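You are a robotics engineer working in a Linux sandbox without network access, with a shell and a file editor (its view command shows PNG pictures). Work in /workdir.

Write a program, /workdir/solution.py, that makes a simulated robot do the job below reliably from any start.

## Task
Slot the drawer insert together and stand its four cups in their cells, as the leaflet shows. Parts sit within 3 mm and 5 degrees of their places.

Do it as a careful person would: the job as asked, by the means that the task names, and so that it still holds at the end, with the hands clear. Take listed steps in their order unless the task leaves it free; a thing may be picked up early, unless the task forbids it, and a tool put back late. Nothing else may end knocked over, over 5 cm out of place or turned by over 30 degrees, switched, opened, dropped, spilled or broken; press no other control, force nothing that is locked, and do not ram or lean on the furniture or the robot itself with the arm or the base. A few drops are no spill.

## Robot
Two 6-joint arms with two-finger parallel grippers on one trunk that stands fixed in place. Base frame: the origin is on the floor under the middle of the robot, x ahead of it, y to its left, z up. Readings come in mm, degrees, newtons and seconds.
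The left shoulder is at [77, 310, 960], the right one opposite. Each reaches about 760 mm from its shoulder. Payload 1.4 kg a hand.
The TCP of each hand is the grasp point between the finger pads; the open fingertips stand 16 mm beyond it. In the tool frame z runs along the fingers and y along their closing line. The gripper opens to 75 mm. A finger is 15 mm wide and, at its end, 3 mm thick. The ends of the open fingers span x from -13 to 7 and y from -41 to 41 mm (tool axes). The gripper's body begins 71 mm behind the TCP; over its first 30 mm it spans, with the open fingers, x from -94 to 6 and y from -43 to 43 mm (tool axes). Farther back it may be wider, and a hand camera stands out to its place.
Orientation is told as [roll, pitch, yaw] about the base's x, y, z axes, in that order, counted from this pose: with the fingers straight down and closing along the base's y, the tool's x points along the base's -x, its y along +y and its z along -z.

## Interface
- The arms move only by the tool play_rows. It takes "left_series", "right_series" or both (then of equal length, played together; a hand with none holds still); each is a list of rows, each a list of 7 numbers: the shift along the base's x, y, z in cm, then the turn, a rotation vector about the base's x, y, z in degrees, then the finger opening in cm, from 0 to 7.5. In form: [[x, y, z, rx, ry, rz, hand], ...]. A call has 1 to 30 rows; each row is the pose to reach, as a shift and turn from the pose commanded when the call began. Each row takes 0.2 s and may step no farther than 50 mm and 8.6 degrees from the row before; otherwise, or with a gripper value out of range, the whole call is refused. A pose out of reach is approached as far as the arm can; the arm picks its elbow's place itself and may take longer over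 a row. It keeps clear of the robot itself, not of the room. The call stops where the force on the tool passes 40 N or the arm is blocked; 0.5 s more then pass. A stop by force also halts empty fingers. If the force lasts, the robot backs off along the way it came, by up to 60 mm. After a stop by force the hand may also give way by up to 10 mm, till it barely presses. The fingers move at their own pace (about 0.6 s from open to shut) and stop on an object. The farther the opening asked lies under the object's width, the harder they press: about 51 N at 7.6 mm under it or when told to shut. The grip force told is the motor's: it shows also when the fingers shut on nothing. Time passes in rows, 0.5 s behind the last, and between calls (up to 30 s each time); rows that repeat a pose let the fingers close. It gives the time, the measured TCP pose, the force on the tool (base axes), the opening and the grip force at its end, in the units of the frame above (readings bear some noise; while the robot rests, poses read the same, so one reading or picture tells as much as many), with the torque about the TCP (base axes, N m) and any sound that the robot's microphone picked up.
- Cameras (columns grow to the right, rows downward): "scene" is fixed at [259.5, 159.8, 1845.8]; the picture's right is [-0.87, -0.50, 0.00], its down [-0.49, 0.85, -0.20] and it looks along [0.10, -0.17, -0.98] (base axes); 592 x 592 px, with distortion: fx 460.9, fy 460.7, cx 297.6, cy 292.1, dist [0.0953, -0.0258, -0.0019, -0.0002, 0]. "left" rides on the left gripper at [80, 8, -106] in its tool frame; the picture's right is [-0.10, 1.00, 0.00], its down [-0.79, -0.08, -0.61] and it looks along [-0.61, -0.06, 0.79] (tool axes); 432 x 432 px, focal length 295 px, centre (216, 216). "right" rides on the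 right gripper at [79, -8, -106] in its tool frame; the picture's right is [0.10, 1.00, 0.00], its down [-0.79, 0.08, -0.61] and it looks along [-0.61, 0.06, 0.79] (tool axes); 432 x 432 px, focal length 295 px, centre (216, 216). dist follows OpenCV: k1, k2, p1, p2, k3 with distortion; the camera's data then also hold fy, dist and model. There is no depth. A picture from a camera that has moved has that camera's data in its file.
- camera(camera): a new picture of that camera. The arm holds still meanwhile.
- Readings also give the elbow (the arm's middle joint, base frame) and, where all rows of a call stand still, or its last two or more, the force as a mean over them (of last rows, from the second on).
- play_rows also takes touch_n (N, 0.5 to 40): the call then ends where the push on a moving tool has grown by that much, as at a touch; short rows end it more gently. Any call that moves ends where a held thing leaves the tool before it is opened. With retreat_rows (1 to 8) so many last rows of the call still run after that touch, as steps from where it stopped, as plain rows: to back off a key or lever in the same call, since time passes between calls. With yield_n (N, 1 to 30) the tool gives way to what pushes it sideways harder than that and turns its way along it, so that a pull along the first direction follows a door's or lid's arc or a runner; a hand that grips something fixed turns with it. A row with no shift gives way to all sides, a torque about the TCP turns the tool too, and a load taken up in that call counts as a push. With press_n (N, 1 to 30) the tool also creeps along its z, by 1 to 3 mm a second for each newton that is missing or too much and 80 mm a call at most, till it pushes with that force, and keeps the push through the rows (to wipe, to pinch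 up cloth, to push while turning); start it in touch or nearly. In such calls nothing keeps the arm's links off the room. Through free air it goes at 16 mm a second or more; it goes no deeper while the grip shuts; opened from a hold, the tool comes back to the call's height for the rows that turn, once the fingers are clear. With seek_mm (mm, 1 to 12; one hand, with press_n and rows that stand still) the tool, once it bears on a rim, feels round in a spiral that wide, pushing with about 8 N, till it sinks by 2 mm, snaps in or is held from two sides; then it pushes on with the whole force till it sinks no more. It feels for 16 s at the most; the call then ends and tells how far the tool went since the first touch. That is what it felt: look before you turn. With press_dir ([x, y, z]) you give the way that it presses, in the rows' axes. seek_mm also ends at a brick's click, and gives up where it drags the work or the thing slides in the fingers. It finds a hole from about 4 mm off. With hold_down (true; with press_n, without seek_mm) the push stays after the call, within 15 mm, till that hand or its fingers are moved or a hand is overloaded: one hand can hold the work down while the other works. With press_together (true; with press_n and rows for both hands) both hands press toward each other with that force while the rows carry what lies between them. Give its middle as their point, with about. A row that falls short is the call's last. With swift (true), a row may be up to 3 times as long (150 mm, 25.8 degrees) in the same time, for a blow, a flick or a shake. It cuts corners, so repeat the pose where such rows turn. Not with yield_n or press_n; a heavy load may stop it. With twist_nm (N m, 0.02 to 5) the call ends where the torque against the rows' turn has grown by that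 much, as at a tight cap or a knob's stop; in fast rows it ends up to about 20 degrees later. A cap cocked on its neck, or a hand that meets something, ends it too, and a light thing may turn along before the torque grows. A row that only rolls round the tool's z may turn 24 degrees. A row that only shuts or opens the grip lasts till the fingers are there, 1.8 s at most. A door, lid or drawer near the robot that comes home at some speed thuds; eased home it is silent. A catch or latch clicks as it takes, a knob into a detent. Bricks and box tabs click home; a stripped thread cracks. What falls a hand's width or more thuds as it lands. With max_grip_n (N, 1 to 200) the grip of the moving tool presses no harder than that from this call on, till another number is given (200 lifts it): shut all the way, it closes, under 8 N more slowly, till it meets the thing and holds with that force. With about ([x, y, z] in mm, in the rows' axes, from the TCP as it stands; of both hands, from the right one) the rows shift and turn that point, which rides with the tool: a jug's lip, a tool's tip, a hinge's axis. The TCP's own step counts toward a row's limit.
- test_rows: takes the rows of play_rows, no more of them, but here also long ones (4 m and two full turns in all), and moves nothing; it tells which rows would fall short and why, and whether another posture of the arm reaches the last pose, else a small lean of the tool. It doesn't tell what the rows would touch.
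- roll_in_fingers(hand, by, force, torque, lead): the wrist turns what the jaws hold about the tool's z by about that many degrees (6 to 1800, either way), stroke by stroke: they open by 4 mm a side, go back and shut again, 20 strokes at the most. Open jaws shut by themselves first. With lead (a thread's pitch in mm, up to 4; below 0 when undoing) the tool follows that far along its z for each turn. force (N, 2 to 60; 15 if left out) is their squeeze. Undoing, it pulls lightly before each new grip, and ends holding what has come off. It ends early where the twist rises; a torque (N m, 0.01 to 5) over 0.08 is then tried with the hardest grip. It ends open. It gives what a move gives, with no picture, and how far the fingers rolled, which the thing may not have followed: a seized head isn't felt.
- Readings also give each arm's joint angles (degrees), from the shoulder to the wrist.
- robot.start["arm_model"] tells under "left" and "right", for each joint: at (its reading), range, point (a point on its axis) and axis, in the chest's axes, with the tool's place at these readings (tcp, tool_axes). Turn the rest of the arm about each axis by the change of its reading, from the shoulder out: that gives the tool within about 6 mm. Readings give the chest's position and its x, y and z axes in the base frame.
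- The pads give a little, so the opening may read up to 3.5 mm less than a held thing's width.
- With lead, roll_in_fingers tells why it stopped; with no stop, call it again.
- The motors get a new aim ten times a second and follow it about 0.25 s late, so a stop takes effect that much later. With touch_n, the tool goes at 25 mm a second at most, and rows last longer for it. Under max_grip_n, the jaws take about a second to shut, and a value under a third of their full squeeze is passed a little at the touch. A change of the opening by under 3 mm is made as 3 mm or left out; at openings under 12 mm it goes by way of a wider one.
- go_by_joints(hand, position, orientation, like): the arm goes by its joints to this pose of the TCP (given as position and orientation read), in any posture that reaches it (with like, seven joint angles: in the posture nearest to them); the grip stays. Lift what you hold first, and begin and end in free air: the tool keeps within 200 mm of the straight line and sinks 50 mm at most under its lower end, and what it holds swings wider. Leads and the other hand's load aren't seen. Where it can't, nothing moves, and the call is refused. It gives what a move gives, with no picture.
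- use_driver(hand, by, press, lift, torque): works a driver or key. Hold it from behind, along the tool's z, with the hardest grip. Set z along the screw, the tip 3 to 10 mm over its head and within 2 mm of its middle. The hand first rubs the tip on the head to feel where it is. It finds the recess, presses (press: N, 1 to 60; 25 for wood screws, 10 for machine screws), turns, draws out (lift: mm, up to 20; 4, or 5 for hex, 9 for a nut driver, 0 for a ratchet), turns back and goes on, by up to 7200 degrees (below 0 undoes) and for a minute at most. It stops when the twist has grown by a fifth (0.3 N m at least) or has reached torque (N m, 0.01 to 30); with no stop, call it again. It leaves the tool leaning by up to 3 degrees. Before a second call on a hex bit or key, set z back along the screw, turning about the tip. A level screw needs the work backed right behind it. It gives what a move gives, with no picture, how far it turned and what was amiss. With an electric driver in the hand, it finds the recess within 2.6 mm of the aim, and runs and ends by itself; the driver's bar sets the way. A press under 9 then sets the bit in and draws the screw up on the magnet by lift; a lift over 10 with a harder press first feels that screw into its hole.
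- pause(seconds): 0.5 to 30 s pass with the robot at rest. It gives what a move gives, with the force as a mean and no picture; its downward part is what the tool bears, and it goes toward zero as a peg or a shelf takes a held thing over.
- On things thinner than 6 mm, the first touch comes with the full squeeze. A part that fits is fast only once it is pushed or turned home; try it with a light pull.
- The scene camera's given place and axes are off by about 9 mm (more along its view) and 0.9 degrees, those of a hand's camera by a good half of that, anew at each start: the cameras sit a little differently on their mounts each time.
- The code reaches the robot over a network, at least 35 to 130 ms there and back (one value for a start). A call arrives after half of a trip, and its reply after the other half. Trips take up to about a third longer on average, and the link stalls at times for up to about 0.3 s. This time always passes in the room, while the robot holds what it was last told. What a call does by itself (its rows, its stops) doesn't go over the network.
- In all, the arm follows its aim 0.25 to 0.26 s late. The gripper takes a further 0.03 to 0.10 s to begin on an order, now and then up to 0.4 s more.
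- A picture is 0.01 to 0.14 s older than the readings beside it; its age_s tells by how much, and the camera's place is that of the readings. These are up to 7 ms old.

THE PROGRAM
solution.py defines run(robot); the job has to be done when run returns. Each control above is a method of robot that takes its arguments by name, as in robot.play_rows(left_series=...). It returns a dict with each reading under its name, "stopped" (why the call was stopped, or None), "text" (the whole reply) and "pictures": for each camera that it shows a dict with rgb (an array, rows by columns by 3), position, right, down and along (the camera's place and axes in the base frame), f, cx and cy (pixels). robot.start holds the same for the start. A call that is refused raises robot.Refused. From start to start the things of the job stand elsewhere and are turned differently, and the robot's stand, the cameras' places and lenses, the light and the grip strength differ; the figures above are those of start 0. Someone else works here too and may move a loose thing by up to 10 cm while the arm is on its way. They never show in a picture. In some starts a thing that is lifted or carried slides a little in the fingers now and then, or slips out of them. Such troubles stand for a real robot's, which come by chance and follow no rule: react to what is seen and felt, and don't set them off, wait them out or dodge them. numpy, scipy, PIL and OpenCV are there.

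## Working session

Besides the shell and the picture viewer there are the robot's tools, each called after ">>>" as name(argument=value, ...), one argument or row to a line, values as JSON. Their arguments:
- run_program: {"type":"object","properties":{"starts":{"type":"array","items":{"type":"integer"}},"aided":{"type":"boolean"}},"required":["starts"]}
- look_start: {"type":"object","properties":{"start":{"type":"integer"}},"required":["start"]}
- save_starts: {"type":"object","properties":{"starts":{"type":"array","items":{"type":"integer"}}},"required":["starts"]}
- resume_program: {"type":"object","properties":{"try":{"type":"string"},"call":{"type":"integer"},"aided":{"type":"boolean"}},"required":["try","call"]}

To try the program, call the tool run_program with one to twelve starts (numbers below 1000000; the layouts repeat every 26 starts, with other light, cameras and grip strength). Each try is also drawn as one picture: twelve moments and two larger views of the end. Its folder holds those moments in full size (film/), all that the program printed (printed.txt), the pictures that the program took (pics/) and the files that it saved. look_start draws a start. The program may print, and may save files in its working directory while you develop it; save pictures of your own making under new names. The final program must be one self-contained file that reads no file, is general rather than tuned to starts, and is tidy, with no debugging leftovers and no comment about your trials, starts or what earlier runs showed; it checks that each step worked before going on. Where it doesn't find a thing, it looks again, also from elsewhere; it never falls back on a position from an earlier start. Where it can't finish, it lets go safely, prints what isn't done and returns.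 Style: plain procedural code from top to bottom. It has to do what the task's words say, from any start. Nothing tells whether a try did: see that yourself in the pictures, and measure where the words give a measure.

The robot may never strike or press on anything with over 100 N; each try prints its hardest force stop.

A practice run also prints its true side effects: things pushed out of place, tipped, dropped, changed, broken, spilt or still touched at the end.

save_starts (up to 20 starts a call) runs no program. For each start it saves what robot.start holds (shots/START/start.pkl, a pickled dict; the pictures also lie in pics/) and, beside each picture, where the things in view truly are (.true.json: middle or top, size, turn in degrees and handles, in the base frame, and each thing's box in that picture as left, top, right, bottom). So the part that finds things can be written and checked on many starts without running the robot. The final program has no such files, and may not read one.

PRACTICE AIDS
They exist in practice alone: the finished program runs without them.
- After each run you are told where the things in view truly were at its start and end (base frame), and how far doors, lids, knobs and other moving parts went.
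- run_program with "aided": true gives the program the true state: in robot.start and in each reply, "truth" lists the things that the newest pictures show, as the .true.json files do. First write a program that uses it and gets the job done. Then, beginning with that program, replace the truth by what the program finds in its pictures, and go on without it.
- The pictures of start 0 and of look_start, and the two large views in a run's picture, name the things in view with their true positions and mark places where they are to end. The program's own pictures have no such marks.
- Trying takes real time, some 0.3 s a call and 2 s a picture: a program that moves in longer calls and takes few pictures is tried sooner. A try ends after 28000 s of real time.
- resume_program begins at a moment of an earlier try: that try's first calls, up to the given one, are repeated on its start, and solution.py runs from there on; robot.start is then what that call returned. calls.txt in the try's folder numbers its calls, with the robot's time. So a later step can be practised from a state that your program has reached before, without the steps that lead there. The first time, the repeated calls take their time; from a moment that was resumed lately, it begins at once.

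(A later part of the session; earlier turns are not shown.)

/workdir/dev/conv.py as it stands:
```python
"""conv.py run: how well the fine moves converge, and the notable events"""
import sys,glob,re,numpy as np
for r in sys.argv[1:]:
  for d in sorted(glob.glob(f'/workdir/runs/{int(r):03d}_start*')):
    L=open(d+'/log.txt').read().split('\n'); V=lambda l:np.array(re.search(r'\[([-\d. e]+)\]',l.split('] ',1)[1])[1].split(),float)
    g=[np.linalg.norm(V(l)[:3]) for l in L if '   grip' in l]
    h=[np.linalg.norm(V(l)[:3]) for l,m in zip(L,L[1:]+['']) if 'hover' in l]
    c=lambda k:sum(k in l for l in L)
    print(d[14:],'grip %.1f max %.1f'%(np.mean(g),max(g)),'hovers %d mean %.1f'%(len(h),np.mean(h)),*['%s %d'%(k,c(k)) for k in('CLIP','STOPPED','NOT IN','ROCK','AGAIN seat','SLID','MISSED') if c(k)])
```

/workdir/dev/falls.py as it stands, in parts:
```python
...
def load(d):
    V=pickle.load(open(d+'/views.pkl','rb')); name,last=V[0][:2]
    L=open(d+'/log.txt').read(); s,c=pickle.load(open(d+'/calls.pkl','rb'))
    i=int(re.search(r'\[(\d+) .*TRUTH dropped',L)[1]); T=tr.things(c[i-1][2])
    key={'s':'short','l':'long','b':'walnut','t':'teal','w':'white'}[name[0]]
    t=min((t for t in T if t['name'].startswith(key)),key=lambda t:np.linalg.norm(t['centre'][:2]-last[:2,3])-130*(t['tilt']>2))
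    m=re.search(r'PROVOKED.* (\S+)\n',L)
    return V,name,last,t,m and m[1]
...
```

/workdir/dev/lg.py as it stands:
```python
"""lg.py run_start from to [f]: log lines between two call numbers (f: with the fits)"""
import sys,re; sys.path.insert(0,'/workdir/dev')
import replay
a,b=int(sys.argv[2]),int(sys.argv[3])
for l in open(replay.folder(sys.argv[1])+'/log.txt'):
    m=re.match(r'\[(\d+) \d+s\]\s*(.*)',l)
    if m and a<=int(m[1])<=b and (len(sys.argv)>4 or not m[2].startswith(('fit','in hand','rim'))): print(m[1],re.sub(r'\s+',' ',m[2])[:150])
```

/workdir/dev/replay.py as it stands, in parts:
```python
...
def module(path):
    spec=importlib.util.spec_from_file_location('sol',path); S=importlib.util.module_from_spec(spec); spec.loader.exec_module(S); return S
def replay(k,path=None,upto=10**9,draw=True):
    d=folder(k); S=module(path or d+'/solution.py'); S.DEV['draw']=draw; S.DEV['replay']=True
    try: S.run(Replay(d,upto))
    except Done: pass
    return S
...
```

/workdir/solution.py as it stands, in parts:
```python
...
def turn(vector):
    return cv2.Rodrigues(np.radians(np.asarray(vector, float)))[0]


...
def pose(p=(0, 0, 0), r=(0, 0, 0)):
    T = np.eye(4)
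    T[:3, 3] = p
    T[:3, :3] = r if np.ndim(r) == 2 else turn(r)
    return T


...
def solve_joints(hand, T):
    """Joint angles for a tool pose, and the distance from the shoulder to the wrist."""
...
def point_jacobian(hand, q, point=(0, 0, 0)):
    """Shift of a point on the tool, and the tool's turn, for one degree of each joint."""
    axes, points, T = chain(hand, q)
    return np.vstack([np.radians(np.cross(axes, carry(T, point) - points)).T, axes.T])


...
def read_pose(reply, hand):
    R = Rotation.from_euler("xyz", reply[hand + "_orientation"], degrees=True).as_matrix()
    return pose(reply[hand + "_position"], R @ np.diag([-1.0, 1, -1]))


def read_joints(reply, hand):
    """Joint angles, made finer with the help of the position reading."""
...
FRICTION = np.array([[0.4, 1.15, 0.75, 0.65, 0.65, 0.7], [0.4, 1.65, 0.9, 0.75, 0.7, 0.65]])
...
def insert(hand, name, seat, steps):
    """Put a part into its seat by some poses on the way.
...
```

>>> run_program(
  starts=[1004,1005,1006,1007],
  aided=true,
)

```text
start 1004: the program ran to its end; ended at 1259 s after 833 calls; force stops 0; side effects: none; picture: runs/035_start1004/film.png
truly, at the start (base frame, mm): insert frame middle [509.0, -4.0, 768.0], turned -90.0 degrees; short divider middle [525.0, 279.0, 765.0], turned 0.0 degrees; short divider middle [525.0, 211.0, 765.0], turned 0.0 degrees; long divider middle [525.0, 313.0, 765.0], turned 0.0 degrees; long divider middle [525.0, 245.0, 765.0], turned 0.0 degrees; long divider middle [525.0, 177.0, 765.0], turned 0.0 degrees; walnut rest bar middle [525.0, -160.0, 757.0], turned 0.0 degrees; teal insert cup middle [556.0, -244.0, 773.0], turned -170.0 degrees; white insert cup middle [401.0, -217.0, 773.0], turned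 -109.0 degrees; white insert cup middle [473.0, -299.0, 773.0], turned -80.0 degrees; teal insert cup middle [384.0, -320.0, 773.0], turned -159.0 degrees; brown mailer left inner wall middle [490.0, -398.0, 741.0], turned to 0.0 degrees (shut 90.0, open 0.0); brown mailer left wall top middle [490.0, -433.0, 741.0], turned to 0.0 degrees (shut 90.0, open 0.0); brown mailer left front ear middle [397.0, -478.0, 741.0], turned to -0.0 degrees (shut 90.0, open 0.0); brown mailer left outer wall middle [490.0, -469.0, 741.0], turned to 0.0 degrees (shut 90.0, open 0.0); brown mailer left back ear middle [583.0, -478.0, 741.0], turned to 0.0 degrees (shut 90.0, open 0.0)
truly, at the end (base frame, mm): insert frame middle [488.0, 7.0, 768.0], turned -91.0 degrees; short divider middle [503.0, 7.0, 771.0], turned -91.0 degrees; short divider middle [566.0, 5.0, 771.0], turned -91.0 degrees; long divider middle [490.0, 67.0, 771.0], turned -1.0 degrees; long divider middle [488.0, 7.0, 771.0], turned -1.0 degrees; long divider middle [487.0, -54.0, 771.0], turned -1.0 degrees; walnut rest bar middle [419.0, 8.0, 789.0], turned 89.0 degrees; teal insert cup middle [533.0, -85.0, 779.0], turned 179.0 degrees; white insert cup middle [597.0, -25.0, 779.0], turned -91.0 degrees; white insert cup middle [535.0, 36.0, 779.0], turned -91.0 degrees; teal insert cup middle [600.0, 94.0, 779.0], turned 179.0 degrees; brown mailer left front ear middle [397.0, -478.0, 741.0], turned to -0.0 degrees (shut 90.0, open 0.0); brown mailer front wall middle [396.0, -600.0, 741.0], turned to 0.0 degrees (shut 90.0, open 0.0); brown mailer left wall top middle [490.0, -433.0, 741.0], turned to 0.0 degrees (shut 90.0, open 0.0); brown mailer left outer wall middle [490.0, -469.0, 741.0], turned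 to 0.0 degrees (shut 90.0, open 0.0); brown mailer left inner wall middle [490.0, -398.0, 741.0], turned to 0.0 degrees (shut 90.0, open 0.0)
truly, parts that move: brown mailer left inner wall turns from 90 (shut) to 0 (open) degrees: 0 at the start, 0 to 0 on the way, 0 at the end; brown mailer left wall top turns from 90 (shut) to 0 (open) degrees: 0 at the start, 0 to 0 on the way, 0 at the end; brown mailer left front ear turns from 90 (shut) to 0 (open) degrees: -0 at the start, -0 to -0 on the way, -0 at the end; brown mailer left outer wall turns from 90 (shut) to 0 (open) degrees: 0 at the start, 0 to 0 on the way, 0 at the end; brown mailer left back ear turns from 90 (shut) to 0 (open) degrees: 0 at the start, 0 to 0 on the way, 0 at the end; brown mailer left lid wing turns from 90 (shut) to 0 (open) degrees: 0 at the start, 0 to 0 on the way, 0 at the end; brown mailer front wall turns from 90 (shut) to 0 (open) degrees: 0 at the start, 0 to 0 on the way, 0 at the end; brown mailer right front ear turns from 90 (shut) to 0 (open) degrees: -0 at the start, -0 to -0 on the way, -0 at the end
All dividers, the bar and the cups are in their places.

start 1005: the program ran to its end; ended at 1271 s after 823 calls; force stops 0; side effects: none; picture: runs/035_start1005/film.png
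truly, at the start (base frame, mm): insert frame middle [530.0, -74.0, 768.0], turned -91.0 degrees; short divider middle [525.0, 179.0, 765.0], turned 0.0 degrees; short divider middle [525.0, 111.0, 765.0], turned 0.0 degrees; long divider middle [525.0, 213.0, 765.0], turned 0.0 degrees; long divider middle [525.0, 145.0, 765.0], turned 0.0 degrees; long divider middle [525.0, 77.0, 765.0], turned 0.0 degrees; walnut rest bar middle [525.0, -260.0, 757.0], turned 0.0 degrees; teal insert cup middle [691.0, -402.0, 773.0], turned 120.0 degrees; white insert cup middle [407.0, -323.0, 773.0], turned -90.0 degrees; white insert cup middle [660.0, -315.0, 773.0], turned -114.0 degrees; teal insert cup middle [550.0, -339.0, 773.0], turned -91.0 degrees; brown mailer left front ear middle [397.0, -578.0, 741.0], turned to -0.0 degrees (shut 90.0, open 0.0); brown mailer front wall middle [396.0, -700.0, 741.0], turned to 0.0 degrees (shut 90.0, open 0.0); brown mailer left inner wall middle [490.0, -498.0, 741.0], turned to 0.0 degrees (shut 90.0, open 0.0); brown mailer left wall top middle [490.0, -533.0, 741.0], turned to 0.0 degrees (shut 90.0, open 0.0); brown mailer left outer wall middle [490.0, -569.0, 741.0], turned to 0.0 degrees (shut 90.0, open 0.0)
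truly, at the end (base frame, mm): insert frame middle [506.0, -94.0, 768.0], turned -91.0 degrees; short divider middle [521.0, -94.0, 771.0], turned -91.0 degrees; short divider middle [584.0, -95.0, 771.0], turned -91.0 degrees; long divider middle [507.0, -33.0, 771.0], turned -1.0 degrees; long divider middle [506.0, -94.0, 771.0], turned -1.0 degrees; long divider middle [504.0, -154.0, 771.0], turned -1.0 degrees; walnut rest bar middle [436.0, -92.0, 789.0], turned 89.0 degrees; teal insert cup middle [551.0, -185.0, 779.0], turned 89.0 degrees; white insert cup middle [614.0, -126.0, 779.0], turned -91.0 degrees; white insert cup middle [554.0, -64.0, 779.0], turned -91.0 degrees; teal insert cup middle [617.0, -5.0, 779.0], turned -91.0 degrees; brown mailer left front ear middle [397.0, -578.0, 741.0], turned to -0.0 degrees (shut 90.0, open 0.0); brown mailer left inner wall middle [490.0, -498.0, 741.0], turned to 0.0 degrees (shut 90.0, open 0.0); brown mailer left wall top middle [490.0, -533.0, 741.0], turned to 0.0 degrees (shut 90.0, open 0.0); brown mailer left outer wall middle [490.0, -569.0, 741.0], turned to 0.0 degrees (shut 90.0, open 0.0); brown mailer front wall middle [396.0, -700.0, 741.0], turned to 0.0 degrees (shut 90.0, open 0.0)
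truly, parts that move: brown mailer left front ear turns from 90 (shut) to 0 (open) degrees: -0 at the start, -0 to -0 on the way, -0 at the end; brown mailer front wall turns from 90 (shut) to 0 (open) degrees: 0 at the start, 0 to 0 on the way, 0 at the end; brown mailer left inner wall turns from 90 (shut) to 0 (open) degrees: 0 at the start, 0 to 0 on the way, 0 at the end; brown mailer left wall top turns from 90 (shut) to 0 (open) degrees: 0 at the start, 0 to 0 on the way, 0 at the end; brown mailer left outer wall turns from 90 (shut) to 0 (open) degrees: 0 at the start, 0 to 0 on the way, 0 at the end; brown mailer left back ear turns from 90 (shut) to 0 (open) degrees: 0 at the start, 0 to 0 on the way, 0 at the end; brown mailer left lid wing turns from 90 (shut) to 0 (open) degrees: 0 at the start, 0 to 0 on the way, 0 at the end
All dividers, the bar and the cups are in their places.

start 1006: the program ran to its end; ended at 1192 s after 772 calls; force stops 0; side effects: none; picture: runs/035_start1006/film.png
truly, at the start (base frame, mm): insert frame middle [532.0, -44.0, 768.0], turned -96.0 degrees; short divider middle [525.0, 229.0, 765.0], turned 0.0 degrees; short divider middle [525.0, 161.0, 765.0], turned 0.0 degrees; long divider middle [525.0, 263.0, 765.0], turned 0.0 degrees; long divider middle [525.0, 195.0, 765.0], turned 0.0 degrees; long divider middle [525.0, 127.0, 765.0], turned 0.0 degrees; walnut rest bar middle [525.0, -210.0, 757.0], turned 0.0 degrees; teal insert cup middle [612.0, -389.0, 773.0], turned -93.0 degrees; white insert cup middle [399.0, -266.0, 773.0], turned 133.0 degrees; white insert cup middle [542.0, -284.0, 773.0], turned -88.0 degrees; teal insert cup middle [711.0, -236.0, 773.0], turned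 171.0 degrees; brown mailer left front ear middle [397.0, -528.0, 741.0], turned to -0.0 degrees (shut 90.0, open 0.0); brown mailer front wall middle [396.0, -650.0, 741.0], turned to 0.0 degrees (shut 90.0, open 0.0); brown mailer left wall top middle [490.0, -483.0, 741.0], turned to 0.0 degrees (shut 90.0, open 0.0); brown mailer left outer wall middle [490.0, -519.0, 741.0], turned to 0.0 degrees (shut 90.0, open 0.0); brown mailer left inner wall middle [490.0, -448.0, 741.0], turned to 0.0 degrees (shut 90.0, open 0.0)
truly, at the end (base frame, mm): insert frame middle [508.0, -41.0, 768.0], turned -91.0 degrees; short divider middle [523.0, -41.0, 771.0], turned -91.0 degrees; short divider middle [586.0, -42.0, 771.0], turned -91.0 degrees; long divider middle [508.0, 19.0, 771.0], turned -1.0 degrees; long divider middle [507.0, -41.0, 771.0], turned -1.0 degrees; long divider middle [507.0, -101.0, 771.0], turned -1.0 degrees; walnut rest bar middle [438.0, -40.0, 789.0], turned 89.0 degrees; teal insert cup middle [618.0, 48.0, 779.0], turned -91.0 degrees; white insert cup middle [616.0, -73.0, 779.0], turned 89.0 degrees; white insert cup middle [555.0, -12.0, 779.0], turned -91.0 degrees; teal insert cup middle [552.0, -134.0, 779.0], turned 179.0 degrees; brown mailer left front ear middle [397.0, -528.0, 741.0], turned to -0.0 degrees (shut 90.0, open 0.0); brown mailer left inner wall middle [490.0, -448.0, 741.0], turned to 0.0 degrees (shut 90.0, open 0.0); brown mailer left wall top middle [490.0, -483.0, 741.0], turned to 0.0 degrees (shut 90.0, open 0.0); brown mailer left outer wall middle [490.0, -519.0, 741.0], turned to 0.0 degrees (shut 90.0, open 0.0); brown mailer front wall middle [396.0, -650.0, 741.0], turned to 0.0 degrees (shut 90.0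, open 0.0)
truly, parts that move: brown mailer left front ear turns from 90 (shut) to 0 (open) degrees: -0 at the start, -0 to -0 on the way, -0 at the end; brown mailer front wall turns from 90 (shut) to 0 (open) degrees: 0 at the start, 0 to 0 on the way, 0 at the end; brown mailer left wall top turns from 90 (shut) to 0 (open) degrees: 0 at the start, 0 to 0 on the way, 0 at the end; brown mailer left outer wall turns from 90 (shut) to 0 (open) degrees: 0 at the start, 0 to 0 on the way, 0 at the end; brown mailer left inner wall turns from 90 (shut) to 0 (open) degrees: 0 at the start, 0 to 0 on the way, 0 at the end; brown mailer left back ear turns from 90 (shut) to 0 (open) degrees: 0 at the start, 0 to 0 on the way, 0 at the end; brown mailer left lid wing turns from 90 (shut) to 0 (open) degrees: 0 at the start, 0 to 0 on the way, 0 at the end
All dividers, the bar and the cups are in their places.

start 1007: the program ran to its end; ended at 1418 s after 931 calls; force stops 0; side effects: none; picture: runs/035_start1007/film.png
truly, at the start (base frame, mm): insert frame middle [554.0, 60.0, 768.0], turned -90.0 degrees; short divider middle [525.0, 329.0, 765.0], turned 0.0 degrees; short divider middle [525.0, 261.0, 765.0], turned 0.0 degrees; long divider middle [525.0, 363.0, 765.0], turned 0.0 degrees; long divider middle [525.0, 295.0, 765.0], turned 0.0 degrees; long divider middle [525.0, 227.0, 765.0], turned 0.0 degrees; walnut rest bar middle [525.0, -110.0, 757.0], turned 0.0 degrees; teal insert cup middle [608.0, -193.0, 773.0], turned -122.0 degrees; white insert cup middle [428.0, -237.0, 773.0], turned 33.0 degrees; white insert cup middle [595.0, -279.0, 773.0], turned -5.0 degrees; teal insert cup middle [727.0, -153.0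, 773.0], turned -39.0 degrees; brown mailer left inner wall middle [490.0, -348.0, 741.0], turned to 0.0 degrees (shut 90.0, open 0.0); brown mailer left front ear middle [397.0, -428.0, 741.0], turned to -0.0 degrees (shut 90.0, open 0.0); brown mailer left wall top middle [490.0, -383.0, 741.0], turned to 0.0 degrees (shut 90.0, open 0.0); brown mailer left outer wall middle [490.0, -419.0, 741.0], turned to 0.0 degrees (shut 90.0, open 0.0)
truly, at the end (base frame, mm): insert frame middle [532.0, 56.0, 768.0], turned -91.0 degrees; short divider middle [547.0, 55.0, 771.0], turned -91.0 degrees; short divider middle [610.0, 55.0, 771.0], turned -91.0 degrees; long divider middle [532.0, 116.0, 771.0], turned -1.0 degrees; long divider middle [532.0, 56.0, 771.0], turned -1.0 degrees; long divider middle [531.0, -5.0, 771.0], turned -1.0 degrees; walnut rest bar middle [462.0, 57.0, 789.0], turned 89.0 degrees; teal insert cup middle [643.0, 145.0, 779.0], turned -1.0 degrees; white insert cup middle [640.0, 24.0, 779.0], turned -1.0 degrees; white insert cup middle [578.0, 85.0, 779.0], turned 0.0 degrees; teal insert cup middle [575.0, -35.0, 779.0], turned -90.0 degrees; brown mailer left front ear middle [397.0, -428.0, 741.0], turned to -0.0 degrees (shut 90.0, open 0.0); brown mailer front wall middle [396.0, -550.0, 741.0], turned to 0.0 degrees (shut 90.0, open 0.0); brown mailer left outer wall middle [490.0, -419.0, 741.0], turned to 0.0 degrees (shut 90.0, open 0.0); brown mailer left wall top middle [490.0, -383.0, 741.0], turned to 0.0 degrees (shut 90.0, open 0.0); brown mailer left inner wall middle [490.0, -348.0, 741.0], turned to 0.0 degrees (shut 90.0, open 0.0)
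truly, parts that move: brown mailer left inner wall turns from 90 (shut) to 0 (open) degrees: 0 at the start, 0 to 0 on the way, 0 at the end; brown mailer left front ear turns from 90 (shut) to 0 (open) degrees: -0 at the start, -0 to -0 on the way, -0 at the end; brown mailer left wall top turns from 90 (shut) to 0 (open) degrees: 0 at the start, 0 to 0 on the way, 0 at the end; brown mailer left outer wall turns from 90 (shut) to 0 (open) degrees: 0 at the start, 0 to 0 on the way, 0 at the end; brown mailer left back ear turns from 90 (shut) to 0 (open) degrees: 0 at the start, 0 to 0 on the way, 0 at the end; brown mailer front wall turns from 90 (shut) to 0 (open) degrees: 0 at the start, 0 to 0 on the way, 0 at the end; brown mailer right front ear turns from 90 (shut) to 0 (open) degrees: -0 at the start, -0 to -0 on the way, -0 at the end; brown mailer right outer wall turns from 90 (shut) to 0 (open) degrees: 0 at the start, 0 to 0 on the way, 0 at the end
All dividers, the bar and the cups are in their places.
```

```bash
cd /workdir; python3 dev/conv.py 35 20; python3 dev/sl.py 35 | grep "NOT\|AGAIN\|MISHAP\|False\|lies\[(\|start" | cut -c1-250
```

```text
035_start1004 grip 1.1 max 2.7 hovers 24 mean 2.2 CLIP 23 STOPPED 7 ROCK 3 SLID 5 MISSED 2
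035_start1005 grip 1.0 max 1.8 hovers 25 mean 2.3 CLIP 27 STOPPED 8 NOT IN 1 ROCK 3 SLID 2
035_start1006 grip 1.0 max 1.7 hovers 25 mean 2.1 CLIP 31 STOPPED 8 SLID 2 MISSED 1
035_start1007 grip 1.2 max 3.9 hovers 33 mean 2.4 CLIP 65 STOPPED 6 NOT IN 3 ROCK 4 AGAIN seat 1 SLID 3 MISSED 2
020_start234 grip 0.7 max 1.3 hovers 22 mean 1.9
020_start235 grip 1.0 max 1.5 hovers 20 mean 1.3
020_start244 grip 1.0 max 1.3 hovers 20 mean 2.1 MISSED 2
020_start247 grip 0.9 max 1.3 hovers 23 mean 2.1 ROCK 1 MISSED 1
020_start248 grip 0.9 max 1.3 hovers 20 mean 2.1 ROCK 1
020_start249 grip 0.8 max 1.4 hovers 23 mean 1.9
020_start250 grip 1.1 max 1.8 hovers 25 mean 2.8 MISSED 1
020_start252 grip 0.9 max 1.8 hovers 23 mean 1.9 NOT IN 1 ROCK 1
020_start253 grip 0.9 max 1.5 hovers 23 mean 1.8 MISSED 1
020_start254 grip 1.1 max 2.8 hovers 21 mean 1.8 AGAIN seat 2 MISSED 4
020_start255 grip 0.9 max 1.5 hovers 28 mean 2.2 ROCK 1 MISSED 1
020_start259 grip 1.2 max 2.8 hovers 24 mean 2.2 ROCK 2 MISSED 3
start1004
  664 white cup 1 open 63.77 | slipped lies[] <672 DROPPED white cup 1 None False [ 0. 0. -0. 0. -0. -0.]> <680 MISHAP the white cup 1 is not where it was>
start1005
  469 white cup 1 open 41.70 | slipped lies[] <477 DROPPED white cup 1 None True [-0.99 2.29 0. -0. 0. -0.54]> <513 NOT IN>
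start1006
start1007
  390 bar shallow 12.58 | SLID 14 1° stands[] LIFTED 1 0° <449 MISHAP the white cup 1 is not where it was>
  713 teal cup 2 open 43.06 | slipped lies[] <721 DROPPED teal cup 2 None True [-2.81 4.8 0.01 0. 0. -0.59]> <793 NOT IN> <826 NOT IN> <852 NOT IN> <903 AGAIN seat teal cup 2 [-1.44 0.81 -0.28] [-0.1 0.13 -0.42] T>
```

```bash
cd /workdir; python3 dev/lg.py 35_1007 712 830 | grep -v "TRUTH\|view" | cut -c1-125 | head -50; python3 dev/lg.py 35_1006 0 830 | grep "CLIP\|STOP\|STAGED" | cut -c1-110 | head -30
```

```text
713 grip teal cup 2 [-0.87 -0.27 0.26 0.02 -0.04 -0.13] gap 50.90 42.80
713 STAGED teal cup 2 open 43.06
716 STOPPED the held thing left the tool []
716 MISHAP the teal cup 2 slipped out of the right hand
716 ===== stand_cup 4
721 DROPPED teal cup 2 None True [-2.81 4.8 0.01 0. 0. -0.59]
721 ===== teal cup 2 [ 711.7 -148.51] [ 46.5 -90.75]
723 plan 2 9.0 5.7 right 0 0 55 [ 380. -249.77]
726 CLIP right [-0.14 -0.38 0.72 0.13 -0.38 0.05] [-0.02 0.22 -0.63 -1.08 -0.11 0.62]
729 CLIP right [-0.16 -0.38 1.29 0.28 -0.38 -0.55] [-0.02 0.65 -0.63 -0.53 0.24 0.62]
731 CLIP right [-0.01 -0.38 1.48 0.22 -0.38 -0.49] [-0.02 1.32 -0.63 -0.53 0.78 0.64]
732 CLIP right [ 0.04 -0.38 1.42 0.22 -0.38 -0.49] [-0.02 1.57 -0.63 -0.55 0.68 0.64]
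733 CLIP right [ 0.06 -0.41 1.33 0.22 -0.38 -0.49] [-0.02 1.35 -0.63 -0.61 0.68 0.64]
734 CLIP right [ 0.06 -0.41 1.03 0.29 -0.62 -0.82] [-0.02 1.35 -0.63 -0.53 0.68 0.64]
735 CLIP right [ 0.06 -0.41 1.53 0.09 -0.46 -0.49] [-0.02 1.37 -0.63 -0.53 0.76 0.55]
736 CLIP right [ 0.06 -0.41 1.51 0.09 -0.46 -0.57] [-0.02 1.35 -0.63 -0.59 0.74 0.55]
737 CLIP right [ 0.06 -0.41 1.21 0.17 -0.46 -0.49] [-0.02 1.35 -0.63 -0.53 0.68 0.55]
738 CLIP right [ 0.06 -0.58 1.38 0.25 -0.46 -0.49] [-0.02 1.35 -0.63 -0.53 0.68 0.55]
739 CLIP right [ 0.06 -0.58 1.02 0.14 -0.46 -0.49] [-0.02 1.32 -0.63 -0.53 0.68 0.55]
740 grip teal cup 2 [-3.59 -1.2 -1.11 0.16 -0.27 -0.2 ] gap 50.90 43.00
743 CLIP right [-0.08 -0.58 0.56 0.14 -0.46 -0.18] [-0.02 1.05 -0.63 -0.88 0.33 0.55]
749 ===== teal cup 2 [ 383.53 -249.33] [ 46.5 -90.75]
751 plan 1 0.6 0.6 right 0 0 20 None
752 CLIP right [-0.08 -0.6 0.45 0.48 0.38 0.13] [ 0.31 0.71 -0.53 -0.83 -0.17 0.3 ]
759 CLIP right [-0.46 -0.05 0.45 0.62 0.51 -0.15] [ 0.29 0.71 -0.41 -0.5 -0.35 0.01]
760 CLIP right [-0.28 -0.05 0.15 0.62 0.48 -0.15] [ 0.24 0.71 -0.41 -0.93 -0.35 0.07]
761 CLIP right [-0.28 -0.05 0.15 0.95 0.48 -0.15] [ 0.24 0.71 -0.42 -0.53 -0.35 0.08]
762 CLIP right [-0.28 -0.05 0.15 0.98 0.48 -0.15] [ 0.24 0.71 -0.42 -0.53 -0.35 0.08]
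763 grip teal cup 2 [-2.3 0.11 0.56 -0.08 -0.51 0.12] gap 50.90 42.90
765 parks left -26.26
767 CLIP right [-0.26 -0.33 0.15 0.35 0.48 -0.03] [ 0.24 0.71 -1.07 -0.53 -0.78 0.08]
771 CLIP right [-0.26 -0.33 0.54 0.35 0.84 0.06] [ 0.23 0.79 -0.63 -0.36 -0.49 0.08]
773 CLIP right [-0.37 -0.41 0.91 0.35 0.7 0.2 ] [ 0.12 0.71 -0.63 -0.37 -0.49 0.08]
775 hover [ 2.69 0.91 1.5 0.06 -0.41 -0.11] True
776 CLIP right [-0.28 -0.41 0.94 0.35 0.79 0.2 ] [ 0.12 0.71 -0.63 -0.37 -0.49 -0. ]
780 hover [ 0.63 -0.07 -0.73 -0.04 -0.03 0. ] True
783 step [ 0.77 -0.06 2.34 -0.1 -0.18 0.39] high 2.5 F [-0.6 0.2 2.9]
786 step [ 0.47 1.64 -0.8 -0.26 0.03 0.32] high -0.7 F [ 7.2 5.5 -0.5]
789 step [ 9.92 -0.47 12.81 0.85 -1.39 -0.3 ] high 13.8 F [-9.1 -6.7 0.8]
793 ROCK [11.87 0.21 11.8 0.21 -2.44 -0.21] high 13.0 F [-7.1 -7.2 1.7]
793 NOT IN
795 CLIP right [-0.25 -0.45 0.72 0.38 0.86 0.13] [ 0.12 0.63 -1.2 -0.37 -0.49 -0.07]
799 CLIP right [-0.25 -0.45 0.87 0.38 0.9 0.15] [ 0.15 0.69 -0.63 -0.29 -0.49 -0.07]
800 CLIP right [-0.25 -0.45 0.83 0.38 0.9 0.15] [ 0.21 0.72 -0.63 -0.39 -0.49 -0.07]
803 hover [ 0.35 -0.15 -0.99 -0.11 0.14 -0.35] True
804 CLIP right [-0.25 -0.45 0.98 0.29 0.73 0.15] [ 0.16 0.82 -0.63 -0.23 -0.49 -0.07]
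808 hover [ 2.73 1.06 2.28 0.27 -0.65 -0.06] True
813 hover [-1.5 -1.35 -0.29 -0.26 0.38 -0.17] True
816 step [ 1.83 0.53 1.89 0.02 -0.11 0.15] high 1.9 F [-1. 0.8 1.9]
819 step [ 0.8 1.8 -1.4 0.08 -0.18 0.36] high -1.3 F [5.6 5. 0.5]
35 STAGED short 1 open 33.55
38 STOPPED the held thing left the tool []
58 CLIP right [-0.06 -0.26 -0.38 0.08 -1.03 -0.02] [-0.24 -0.37 -0.06 -0.03 0.23 -0.1 ]
62 CLIP left [ 0.04 -0.28 0.63 -0.04 0.1 -0.1 ] [-0.04 -0.34 -0.17 0.91 0.15 0.15]
99 STAGED short 2 open 60.97
102 STOPPED the held thing left the tool []
171 STAGED long 1 shallow 23.26
200 CLIP left [-0.24 -0.01 0.7 -0.43 0.05 -0.08] [ 0.05 0.48 -0.56 1. 0.49 -0.25]
201 CLIP left [-0.24 -0.01 0.84 -0.43 0.05 -0.09] [ 0.05 0.75 -0.56 1.11 0.49 -0.25]
202 CLIP left [-0.24 -0.01 0.59 -0.43 0.05 -0.09] [ 0.05 0.66 -0.56 0.93 0.49 -0.25]
205 CLIP left [-0.24 -0.01 0.59 -0.43 0.05 -0.04] [ 0.05 0.66 -0.73 0.93 0.4 -0.25]
206 CLIP left [-0.24 -0.01 0.71 -0.43 0.05 0.01] [ 0.05 0.66 -0.63 0.93 0.4 -0.25]
207 CLIP left [-0.24 -0.01 0.77 -0.43 0.07 -0. ] [ 0.05 0.66 -0.63 0.93 0.4 -0.25]
241 STAGED long 2 open 32.53
244 STOPPED the held thing left the tool []
262 CLIP right [-0.12 -0.53 -0.24 0.07 0.09 -0.88] [-0.06 -0.52 -0.24 -0.04 0.07 -0.18]
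269 CLIP left [-0.17 -0.07 0.35 -0.1 0.25 0.17] [-0.13 0.43 -0.02 0.9 0.07 -0.42]
304 STAGED long 3 shallow 23.16
372 STAGED bar open 48.63
375 STOPPED the held thing left the tool []
389 CLIP right [-0.01 0.62 -0.8 -0.04 0.01 -0.18] [-0.12 -0.47 0.18 -0.15 0.03 -0.16]
436 STAGED white cup 1 open 41.67
439 STOPPED the held thing left the tool []
493 CLIP right [-0.26 0.09 0.13 -0.63 -0.1 -0.2 ] [-0.14 0.27 -0.25 0.25 0.1 -0.19]
506 STAGED white cup 2 open 42.45
509 STOPPED the held thing left the tool []
574 STAGED teal cup 1 open 41.27
577 STOPPED the held thing left the tool []
652 STAGED teal cup 2 open 60.01
655 STOPPED the held thing left the tool []
```

```bash
cd /workdir; cat > dev/stops.py <<'E'
"""is the command after a stop the pose of that reply? Cartesian offset fitted to the leads before and after"""
import sys,glob,pickle,numpy as np; sys.path.insert(0,'/workdir/dev'); import replay
np.set_printoptions(precision=1,suppress=True,linewidth=200)
S=replay.module('/workdir/solution.py')
def offset(rows):
    if len(rows)<40: return None
    A=np.array([r[0] for r in rows]); b=np.array([r[1] for r in rows])
    X=np.c_[A,[r[2] for r in rows]]
    return np.linalg.lstsq(X,b,rcond=None)[0][:6]
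for d in sorted(glob.glob('/workdir/runs/0*')):
    k=int(d[14:17])
    if k<12 or k in(24,34,35): continue
    try: s,calls=pickle.load(open(d+'/calls.pkl','rb'))
    except Exception: continue
    if not any(c[2].get('stopped') for c in calls): continue
    cmd={h:S.read_pose(s,h) for h in S.HANDS}; q0={h:S.read_joints(s,h) for h in S.HANDS}; seg=[({h:[] for h in S.HANDS},'start',0)]
    for i,(n,kw,rep) in enumerate(calls,1):
        if n!='play_rows': continue
        if rep['stopped'] or 'out of reach' in rep['text']:
            seg.append(({h:[] for h in S.HANDS},(rep['stopped'] or 'REACH')[15:70],i,list(kw)[0][0]))
            for h in S.HANDS:
                if h+'_series' in kw or 'both' in sys.argv: cmd[h]=S.read_pose(rep,h)
                q0[h]=S.read_joints(rep,h)
            continue
        for h in S.HANDS:
            if h+'_series' in kw:
                r=kw[h+'_series'][-1]; cmd[h]=S.pose(cmd[h][:3,3]+10*np.array(r[:3]),S.turn(r[3:6])@cmd[h][:3,:3])
                q=S.read_joints(rep,h); Ji=np.linalg.inv(S.point_jacobian(h,q)); lead=S.solve_joints(h,cmd[h])[0]-q
                for j in range(6):
                    if abs(q[j]-q0[h][j])>0.5 and np.sign(lead[j])==np.sign(q[j]-q0[h][j]) or abs(q[j]-q0[h][j])>0.5 and len(kw[h+'_series'])<8:
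                        sg=np.sign(q[j]-q0[h][j]); seg[-1][0][h].append((Ji[j],lead[j]-sg*S.FRICTION[int(sg<0),j],sg*np.eye(6)[j]))
                q0[h]=q
    for g in seg: print(d[14:] if g[1]=='start' else '   ',*g[1:],*[(h[0],offset(g[0][h])) for h in S.HANDS])
E
python3 dev/stops.py | sed 's/array//g' | cut -c1-200 | head -70
```

```text
014_start60 start 0 ('l', ([ 0.95, -1.47,  0.92, -0.18, -0.1 , -0.11])) ('r', ([ 0.53, -0.3 , -0.47,  0.04,  0.1 , -0.03]))
    6 (left hand): the held thing left the tool; the comman 179 l ('l', None) ('r', None)
015_start119 start 0 ('l', ([ 0.53, -0.44, -0.15, -0.1 , -0.06,  0.05])) ('r', ([ 0.25,  0.42, -0.42,  0.15, -0.08, -0.03]))
    6 (right hand): the held thing left the tool; the comma 391 r ('l', ([-0.35, -0.54, -3.51, -0.09,  0.49, -0.31])) ('r', ([ 0.54, -0.2 , -0.32, -0.12,  0.03, -0.1 ]))
016_start147 start 0 ('l', ([ 0.48, -0.95, -0.01, -0.13, -0.11,  0.09])) ('r', ([ 0.13, -0.13, -1.01,  0.05,  0.09,  0.  ]))
    7 (left hand): the held thing left the tool; the comman 193 l ('l', ([ 0.72, -0.36, -0.04, -0.06, -0.1 , -0.  ])) ('r', ([ 2.6 ,  1.25, -2.31,  0.06, -0.9 ,  0.41]))
     1139 r ('l', None) ('r', None)
     1140 r ('l', None) ('r', None)
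     1142 r ('l', None) ('r', ([-6.51, -1.55, -9.38,  0.32,  1.93,  0.1 ]))
017_start168 start 0 ('l', None) ('r', ([-0.07, -0.22, -0.73, -0.18,  0.19, -0.05]))
    6 (left hand): the held thing left the tool; the comman 42 l ('l', ([-0.36, -0.66, -0.03, -0.09,  0.04,  0.17])) ('r', ([ 0.28, -2.03,  6.07, -0.08, -0.24, -0.79]))
030_start1001 start 0 ('l', None) ('r', None)
    11 (left hand): the held thing left the tool; the comma 1 l ('l', None) ('r', None)
032_start1001 start 0 ('l', ([ 0.95, -0.74, -0.12, -0.17,  0.01,  0.09])) ('r', ([ 0.61,  0.15, -1.58,  0.12,  0.06,  0.05]))
    7 (left hand): the held thing left the tool; the comman 184 l ('l', ([ 0.51, -1.4 , -0.2 , -0.16, -0.2 , -0.01])) ('r', ([ 0.76,  3.21,  1.66,  0.84, -0.67,  0.03]))
032_start1002 start 0 ('l', ([ 0.52, -1.35,  0.18, -0.15, -0.06, -0.03])) ('r', ([-0.08,  0.31, -0.44, -0.  , -0.  ,  0.07]))
    7 (left hand): the held thing left the tool; the comman 175 l ('l', ([ 0.95, -0.37,  0.79, -0.12, -0.24,  0.04])) ('r', ([ 0.34, -0.47,  4.86,  0.62, -0.91, -0.09]))
     433 r ('l', None) ('r', ([16.44,  5.27, 21.47,  0.74, -0.46,  0.1 ]))
```

```bash
cd /workdir; python3 dev/stops.py both | sed 's/array//g' | cut -c1-200 | grep -v "start 0" | head -20; python3 - <<'E'
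import pickle,glob
for k,i in (('016_start147',1139),('032_start1002',433),('032_start1002',175)):
    s,calls=pickle.load(open('/workdir/runs/'+k+'/calls.pkl','rb')); print([l[:330] for l in calls[i-1][2]['text'].split('\n') if 'reach' in l or 'stopped' in l])
import collections,re
C=collections.Counter()
for f in glob.glob('/workdir/runs/0*/log.txt'):
    for l in open(f):
        if 'STOPPED' in l: C[re.sub(r'[\d.]+','#',l.split('STOPPED')[1])[:150]]+=1
for k,v in C.most_common(8): print(v,k.strip())
E
```

```text
    6 (left hand): the held thing left the tool; the comman 179 l ('l', None) ('r', None)
    6 (right hand): the held thing left the tool; the comma 391 r ('l', ([ 0.94, -0.38,  0.04,  0.02, -0.02,  0.  ])) ('r', ([ 0.54, -0.2 , -0.32, -0.12,  0.03, -0.1 ]))
    7 (left hand): the held thing left the tool; the comman 193 l ('l', ([ 0.72, -0.36, -0.04, -0.06, -0.1 , -0.  ])) ('r', ([ 1.12, -0.16,  0.38,  0.06, -0.14, -0.02]))
     1139 r ('l', None) ('r', None)
     1140 r ('l', None) ('r', None)
     1142 r ('l', None) ('r', ([-6.51, -1.55, -9.38,  0.32,  1.93,  0.1 ]))
    6 (left hand): the held thing left the tool; the comman 42 l ('l', ([-0.36, -0.66, -0.03, -0.09,  0.04,  0.17])) ('r', ([ 0.95,  0.82,  0.38,  0.02, -0.07, -0.02]))
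    11 (left hand): the held thing left the tool; the comma 1 l ('l', None) ('r', None)
    7 (left hand): the held thing left the tool; the comman 184 l ('l', ([ 0.51, -1.4 , -0.2 , -0.16, -0.2 , -0.01])) ('r', ([ 0.69,  0.3 , -0.66,  0.06,  0.1 ,  0.25]))
    7 (left hand): the held thing left the tool; the comman 175 l ('l', ([ 0.95, -0.37,  0.79, -0.12, -0.24,  0.04])) ('r', ([ 0.31, -0.08,  0.06,  0.08,  0.13,  0.07]))
     433 r ('l', None) ('r', ([16.44,  5.27, 21.47,  0.74, -0.46,  0.1 ]))
['right hand out of reach, approached as far as the arm can: row 10 (row 10: the arm would meet the other arm; short by 4.0 mm and 0.0 degrees)']
["right hand out of reach, approached as far as the arm can: row 1 (row 1: the arm can't take that pose from this posture; short by 0.0 mm and 3.0 degrees)"]
['stopped in row 7 (left hand): the held thing left the tool; the commanded pose is now the measured one']
203 None ['left hand out of reach, approached as far as the arm can: row # (row #: the arm would meet the other arm; short by # mm and # degrees)']
75 the held thing left the tool []
25 None ['right hand out of reach, approached as far as the arm can: row # (row #: the arm would meet the other arm; short by # mm and # degrees)']
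8 stopped in row # (left hand): the held thing left the tool; the commanded pose is now the measured one []
3 None ["right hand out of reach, approached as far as the arm can: row # (row #: the arm can't take that pose from this posture; short by # mm and # d
3 None ["left hand out of reach, approached as far as the arm can: row # (row #: the arm can't take that pose from this posture; short by # mm and # de
2 None ["left hand out of reach, approached as far as the arm can: row # (row #: the arm would meet the robot's body; short by # mm and # degrees)"]
1 None ['right hand out of reach, approached as far as the arm can: row # (row #: joint # at its end (# is at the shoulder); short by # mm and # degree
```

```bash
cd /workdir; python3 - <<'E'
s=open('dev/stops.py').read()
s=s.replace("if k<12 or","if k<5 or").replace("if not any(c[2].get('stopped') for c in calls): continue","if not any('out of reach' in c[2]['text'] for c in calls): continue")
s=s.replace("""(rep['stopped'] or 'REACH')[15:70],i,list(kw)[0][0]))""","""(rep['stopped'] or [l for l in rep['text'].split('\\n') if 'of reach' in l][0][55:]).replace('the arm would ','').replace('short by ','')[:90],'of %d'%len(list(kw.values())[0]),i,list(kw)[0][0]))""")
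s=s.replace("if h+'_series' in kw or 'both' in sys.argv: cmd[h]=S.read_pose(rep,h)","""if rep['stopped']: cmd[h]=S.read_pose(rep,h)
                elif h+'_series' in kw: r=kw[h+'_series'][-1]; cmd[h]=S.pose(cmd[h][:3,3]+10*np.array(r[:3]),S.turn(r[3:6])@cmd[h][:3,:3])""")
s=s.replace("""    for g in seg: print(d[14:] if g[1]=='start' else '   ',*g[1:],*[(h[0],offset(g[0][h])) for h in S.HANDS])""","""    for g in seg[1:4]: o=offset(g[0]['left' if g[-1]=='l' else 'right']); print(d[14:],*g[1:],None if o is None else o.round(1))""")
open('dev/stops2.py','w').write(s)
E
python3 dev/stops2.py | cut -c1-190 | head -40
```

```text
010_start0 an: row 19 (row 19: meet the other arm; 3.0 mm and 1.0 degrees) of 21 123 r None
010_start0 n: row 3 (row 3: meet the other arm; 19.0 mm and 1.0 degrees) of 7 126 l None
010_start0 n: row 4 (row 4: meet the other arm; 7.0 mm and 0.0 degrees) of 7 128 l None
013_start63 an: row 1 (row 1: the arm can't take that pose from this posture; 0.0 mm and 4.0 degrees) of 5 778 r None
014_start74 n: row 2 (row 2: meet the other arm; 10.0 mm and 2.0 degrees) of 25 322 l None
015_start107 n: row 4 (row 4: meet the other arm; 10.0 mm and 1.0 degrees) of 7 174 l None
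015_start107 n: row 2 (row 2: meet the other arm; 6.0 mm and 1.0 degrees) of 6 175 l None
015_start107 n: row 1 (row 1: meet the other arm; 4.0 mm and 0.0 degrees) of 5 176 l None
015_start120 n: row 1 (row 1: the arm can't take that pose from this posture; 0.0 mm and 3.0 degrees) of 5 24 l [ 2.9 -5.1  5.9  0.6  0.6 -1.3]
015_start121 an: row 15 (row 15: meet the other arm; 4.0 mm and 1.0 degrees) of 18 154 r None
015_start121 n: row 1 (row 1: meet the other arm; 11.0 mm and 0.0 degrees) of 13 159 l None
015_start121 n: row 4 (row 4: meet the other arm; 4.0 mm and 0.0 degrees) of 20 160 l None
015_start125 n: row 2 (row 2: meet the other arm; 3.0 mm and 0.0 degrees) of 12 212 l None
015_start125 n: row 3 (row 3: meet the other arm; 4.0 mm and 0.0 degrees) of 18 213 l None
015_start125 n: row 4 (row 4: meet the other arm; 5.0 mm and 0.0 degrees) of 18 214 l None
016_start132 an: row 10 (row 10: joint 4 at its end (1 is at the shoulder); 9.0 mm and 1.0 degrees) of 30 172 r None
016_start132 an: row 12 (row 12: meet the other arm; 10.0 mm and 1.0 degrees) of 20 174 r None
016_start132 an: row 1 (row 1: meet the other arm; 5.0 mm and 0.0 degrees) of 8 175 r None
016_start133 an: row 6 (row 6: meet the other arm; 5.0 mm and 0.0 degrees) of 12 702 r None
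016_start133 an: row 2 (row 2: meet the other arm; 6.0 mm and 0.0 degrees) of 8 703 r None
016_start133 an: row 1 (row 1: meet the other arm; 22.0 mm and 2.0 degrees) of 10 705 r [ 91.9   6.9 110.4   2.8  -5.3  -2.7]
016_start140 n: row 13 (row 13: joint 4 at its end (1 is at the shoulder); 6.0 mm and 1.0 degrees) of 30 335 l [ 260.8    7.4 -100.6   -3.4    5.8   28.7]
016_start147 stopped in row 7 (left hand): the held thing left the tool; the commanded pose is now the  of 12 193 l [ 0.7 -0.4 -0.  -0.1 -0.1 -0. ]
016_start147 an: row 10 (row 10: meet the other arm; 4.0 mm and 0.0 degrees) of 17 1139 r None
016_start147 an: row 2 (row 2: meet the other arm; 8.0 mm and 0.0 degrees) of 8 1140 r None
016_start155 n: row 11 (row 11: meet the robot's body; 23.0 mm and 6.0 degrees) of 17 563 l None
016_start155 n: row 11 (row 11: meet the robot's body; 22.0 mm and 5.0 degrees) of 17 565 l [-102.5 -134.6  -92.2  -15.9   10.3  -31.5]
017_start167 an: row 19 (row 19: meet the other arm; 4.0 mm and 5.0 degrees) of 23 218 r [-2.5  2.6  0.7 -0.2 -0.8 -5.9]
017_start174 an: row 1 (row 1: the arm can't take that pose from this posture; 0.0 mm and 3.0 degrees) of 5 461 r [-1.3  1.3 -2.4  0.7 -1.9  1.1]
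019_start211 an: row 10 (row 10: meet the other arm; 3.0 mm and 0.0 degrees) of 12 784 r None
019_start211 an: row 1 (row 1: meet the other arm; 6.0 mm and 1.0 degrees) of 5 785 r None
019_start211 an: row 1 (row 1: meet the other arm; 24.0 mm and 2.0 degrees) of 10 787 r None
032_start1002 stopped in row 7 (left hand): the held thing left the tool; the commanded pose is now the  of 10 175 l [ 0.9 -0.4  0.8 -0.1 -0.2  0. ]
032_start1002 an: row 1 (row 1: the arm can't take that pose from this posture; 0.0 mm and 3.0 degrees) of 5 433 r None
```

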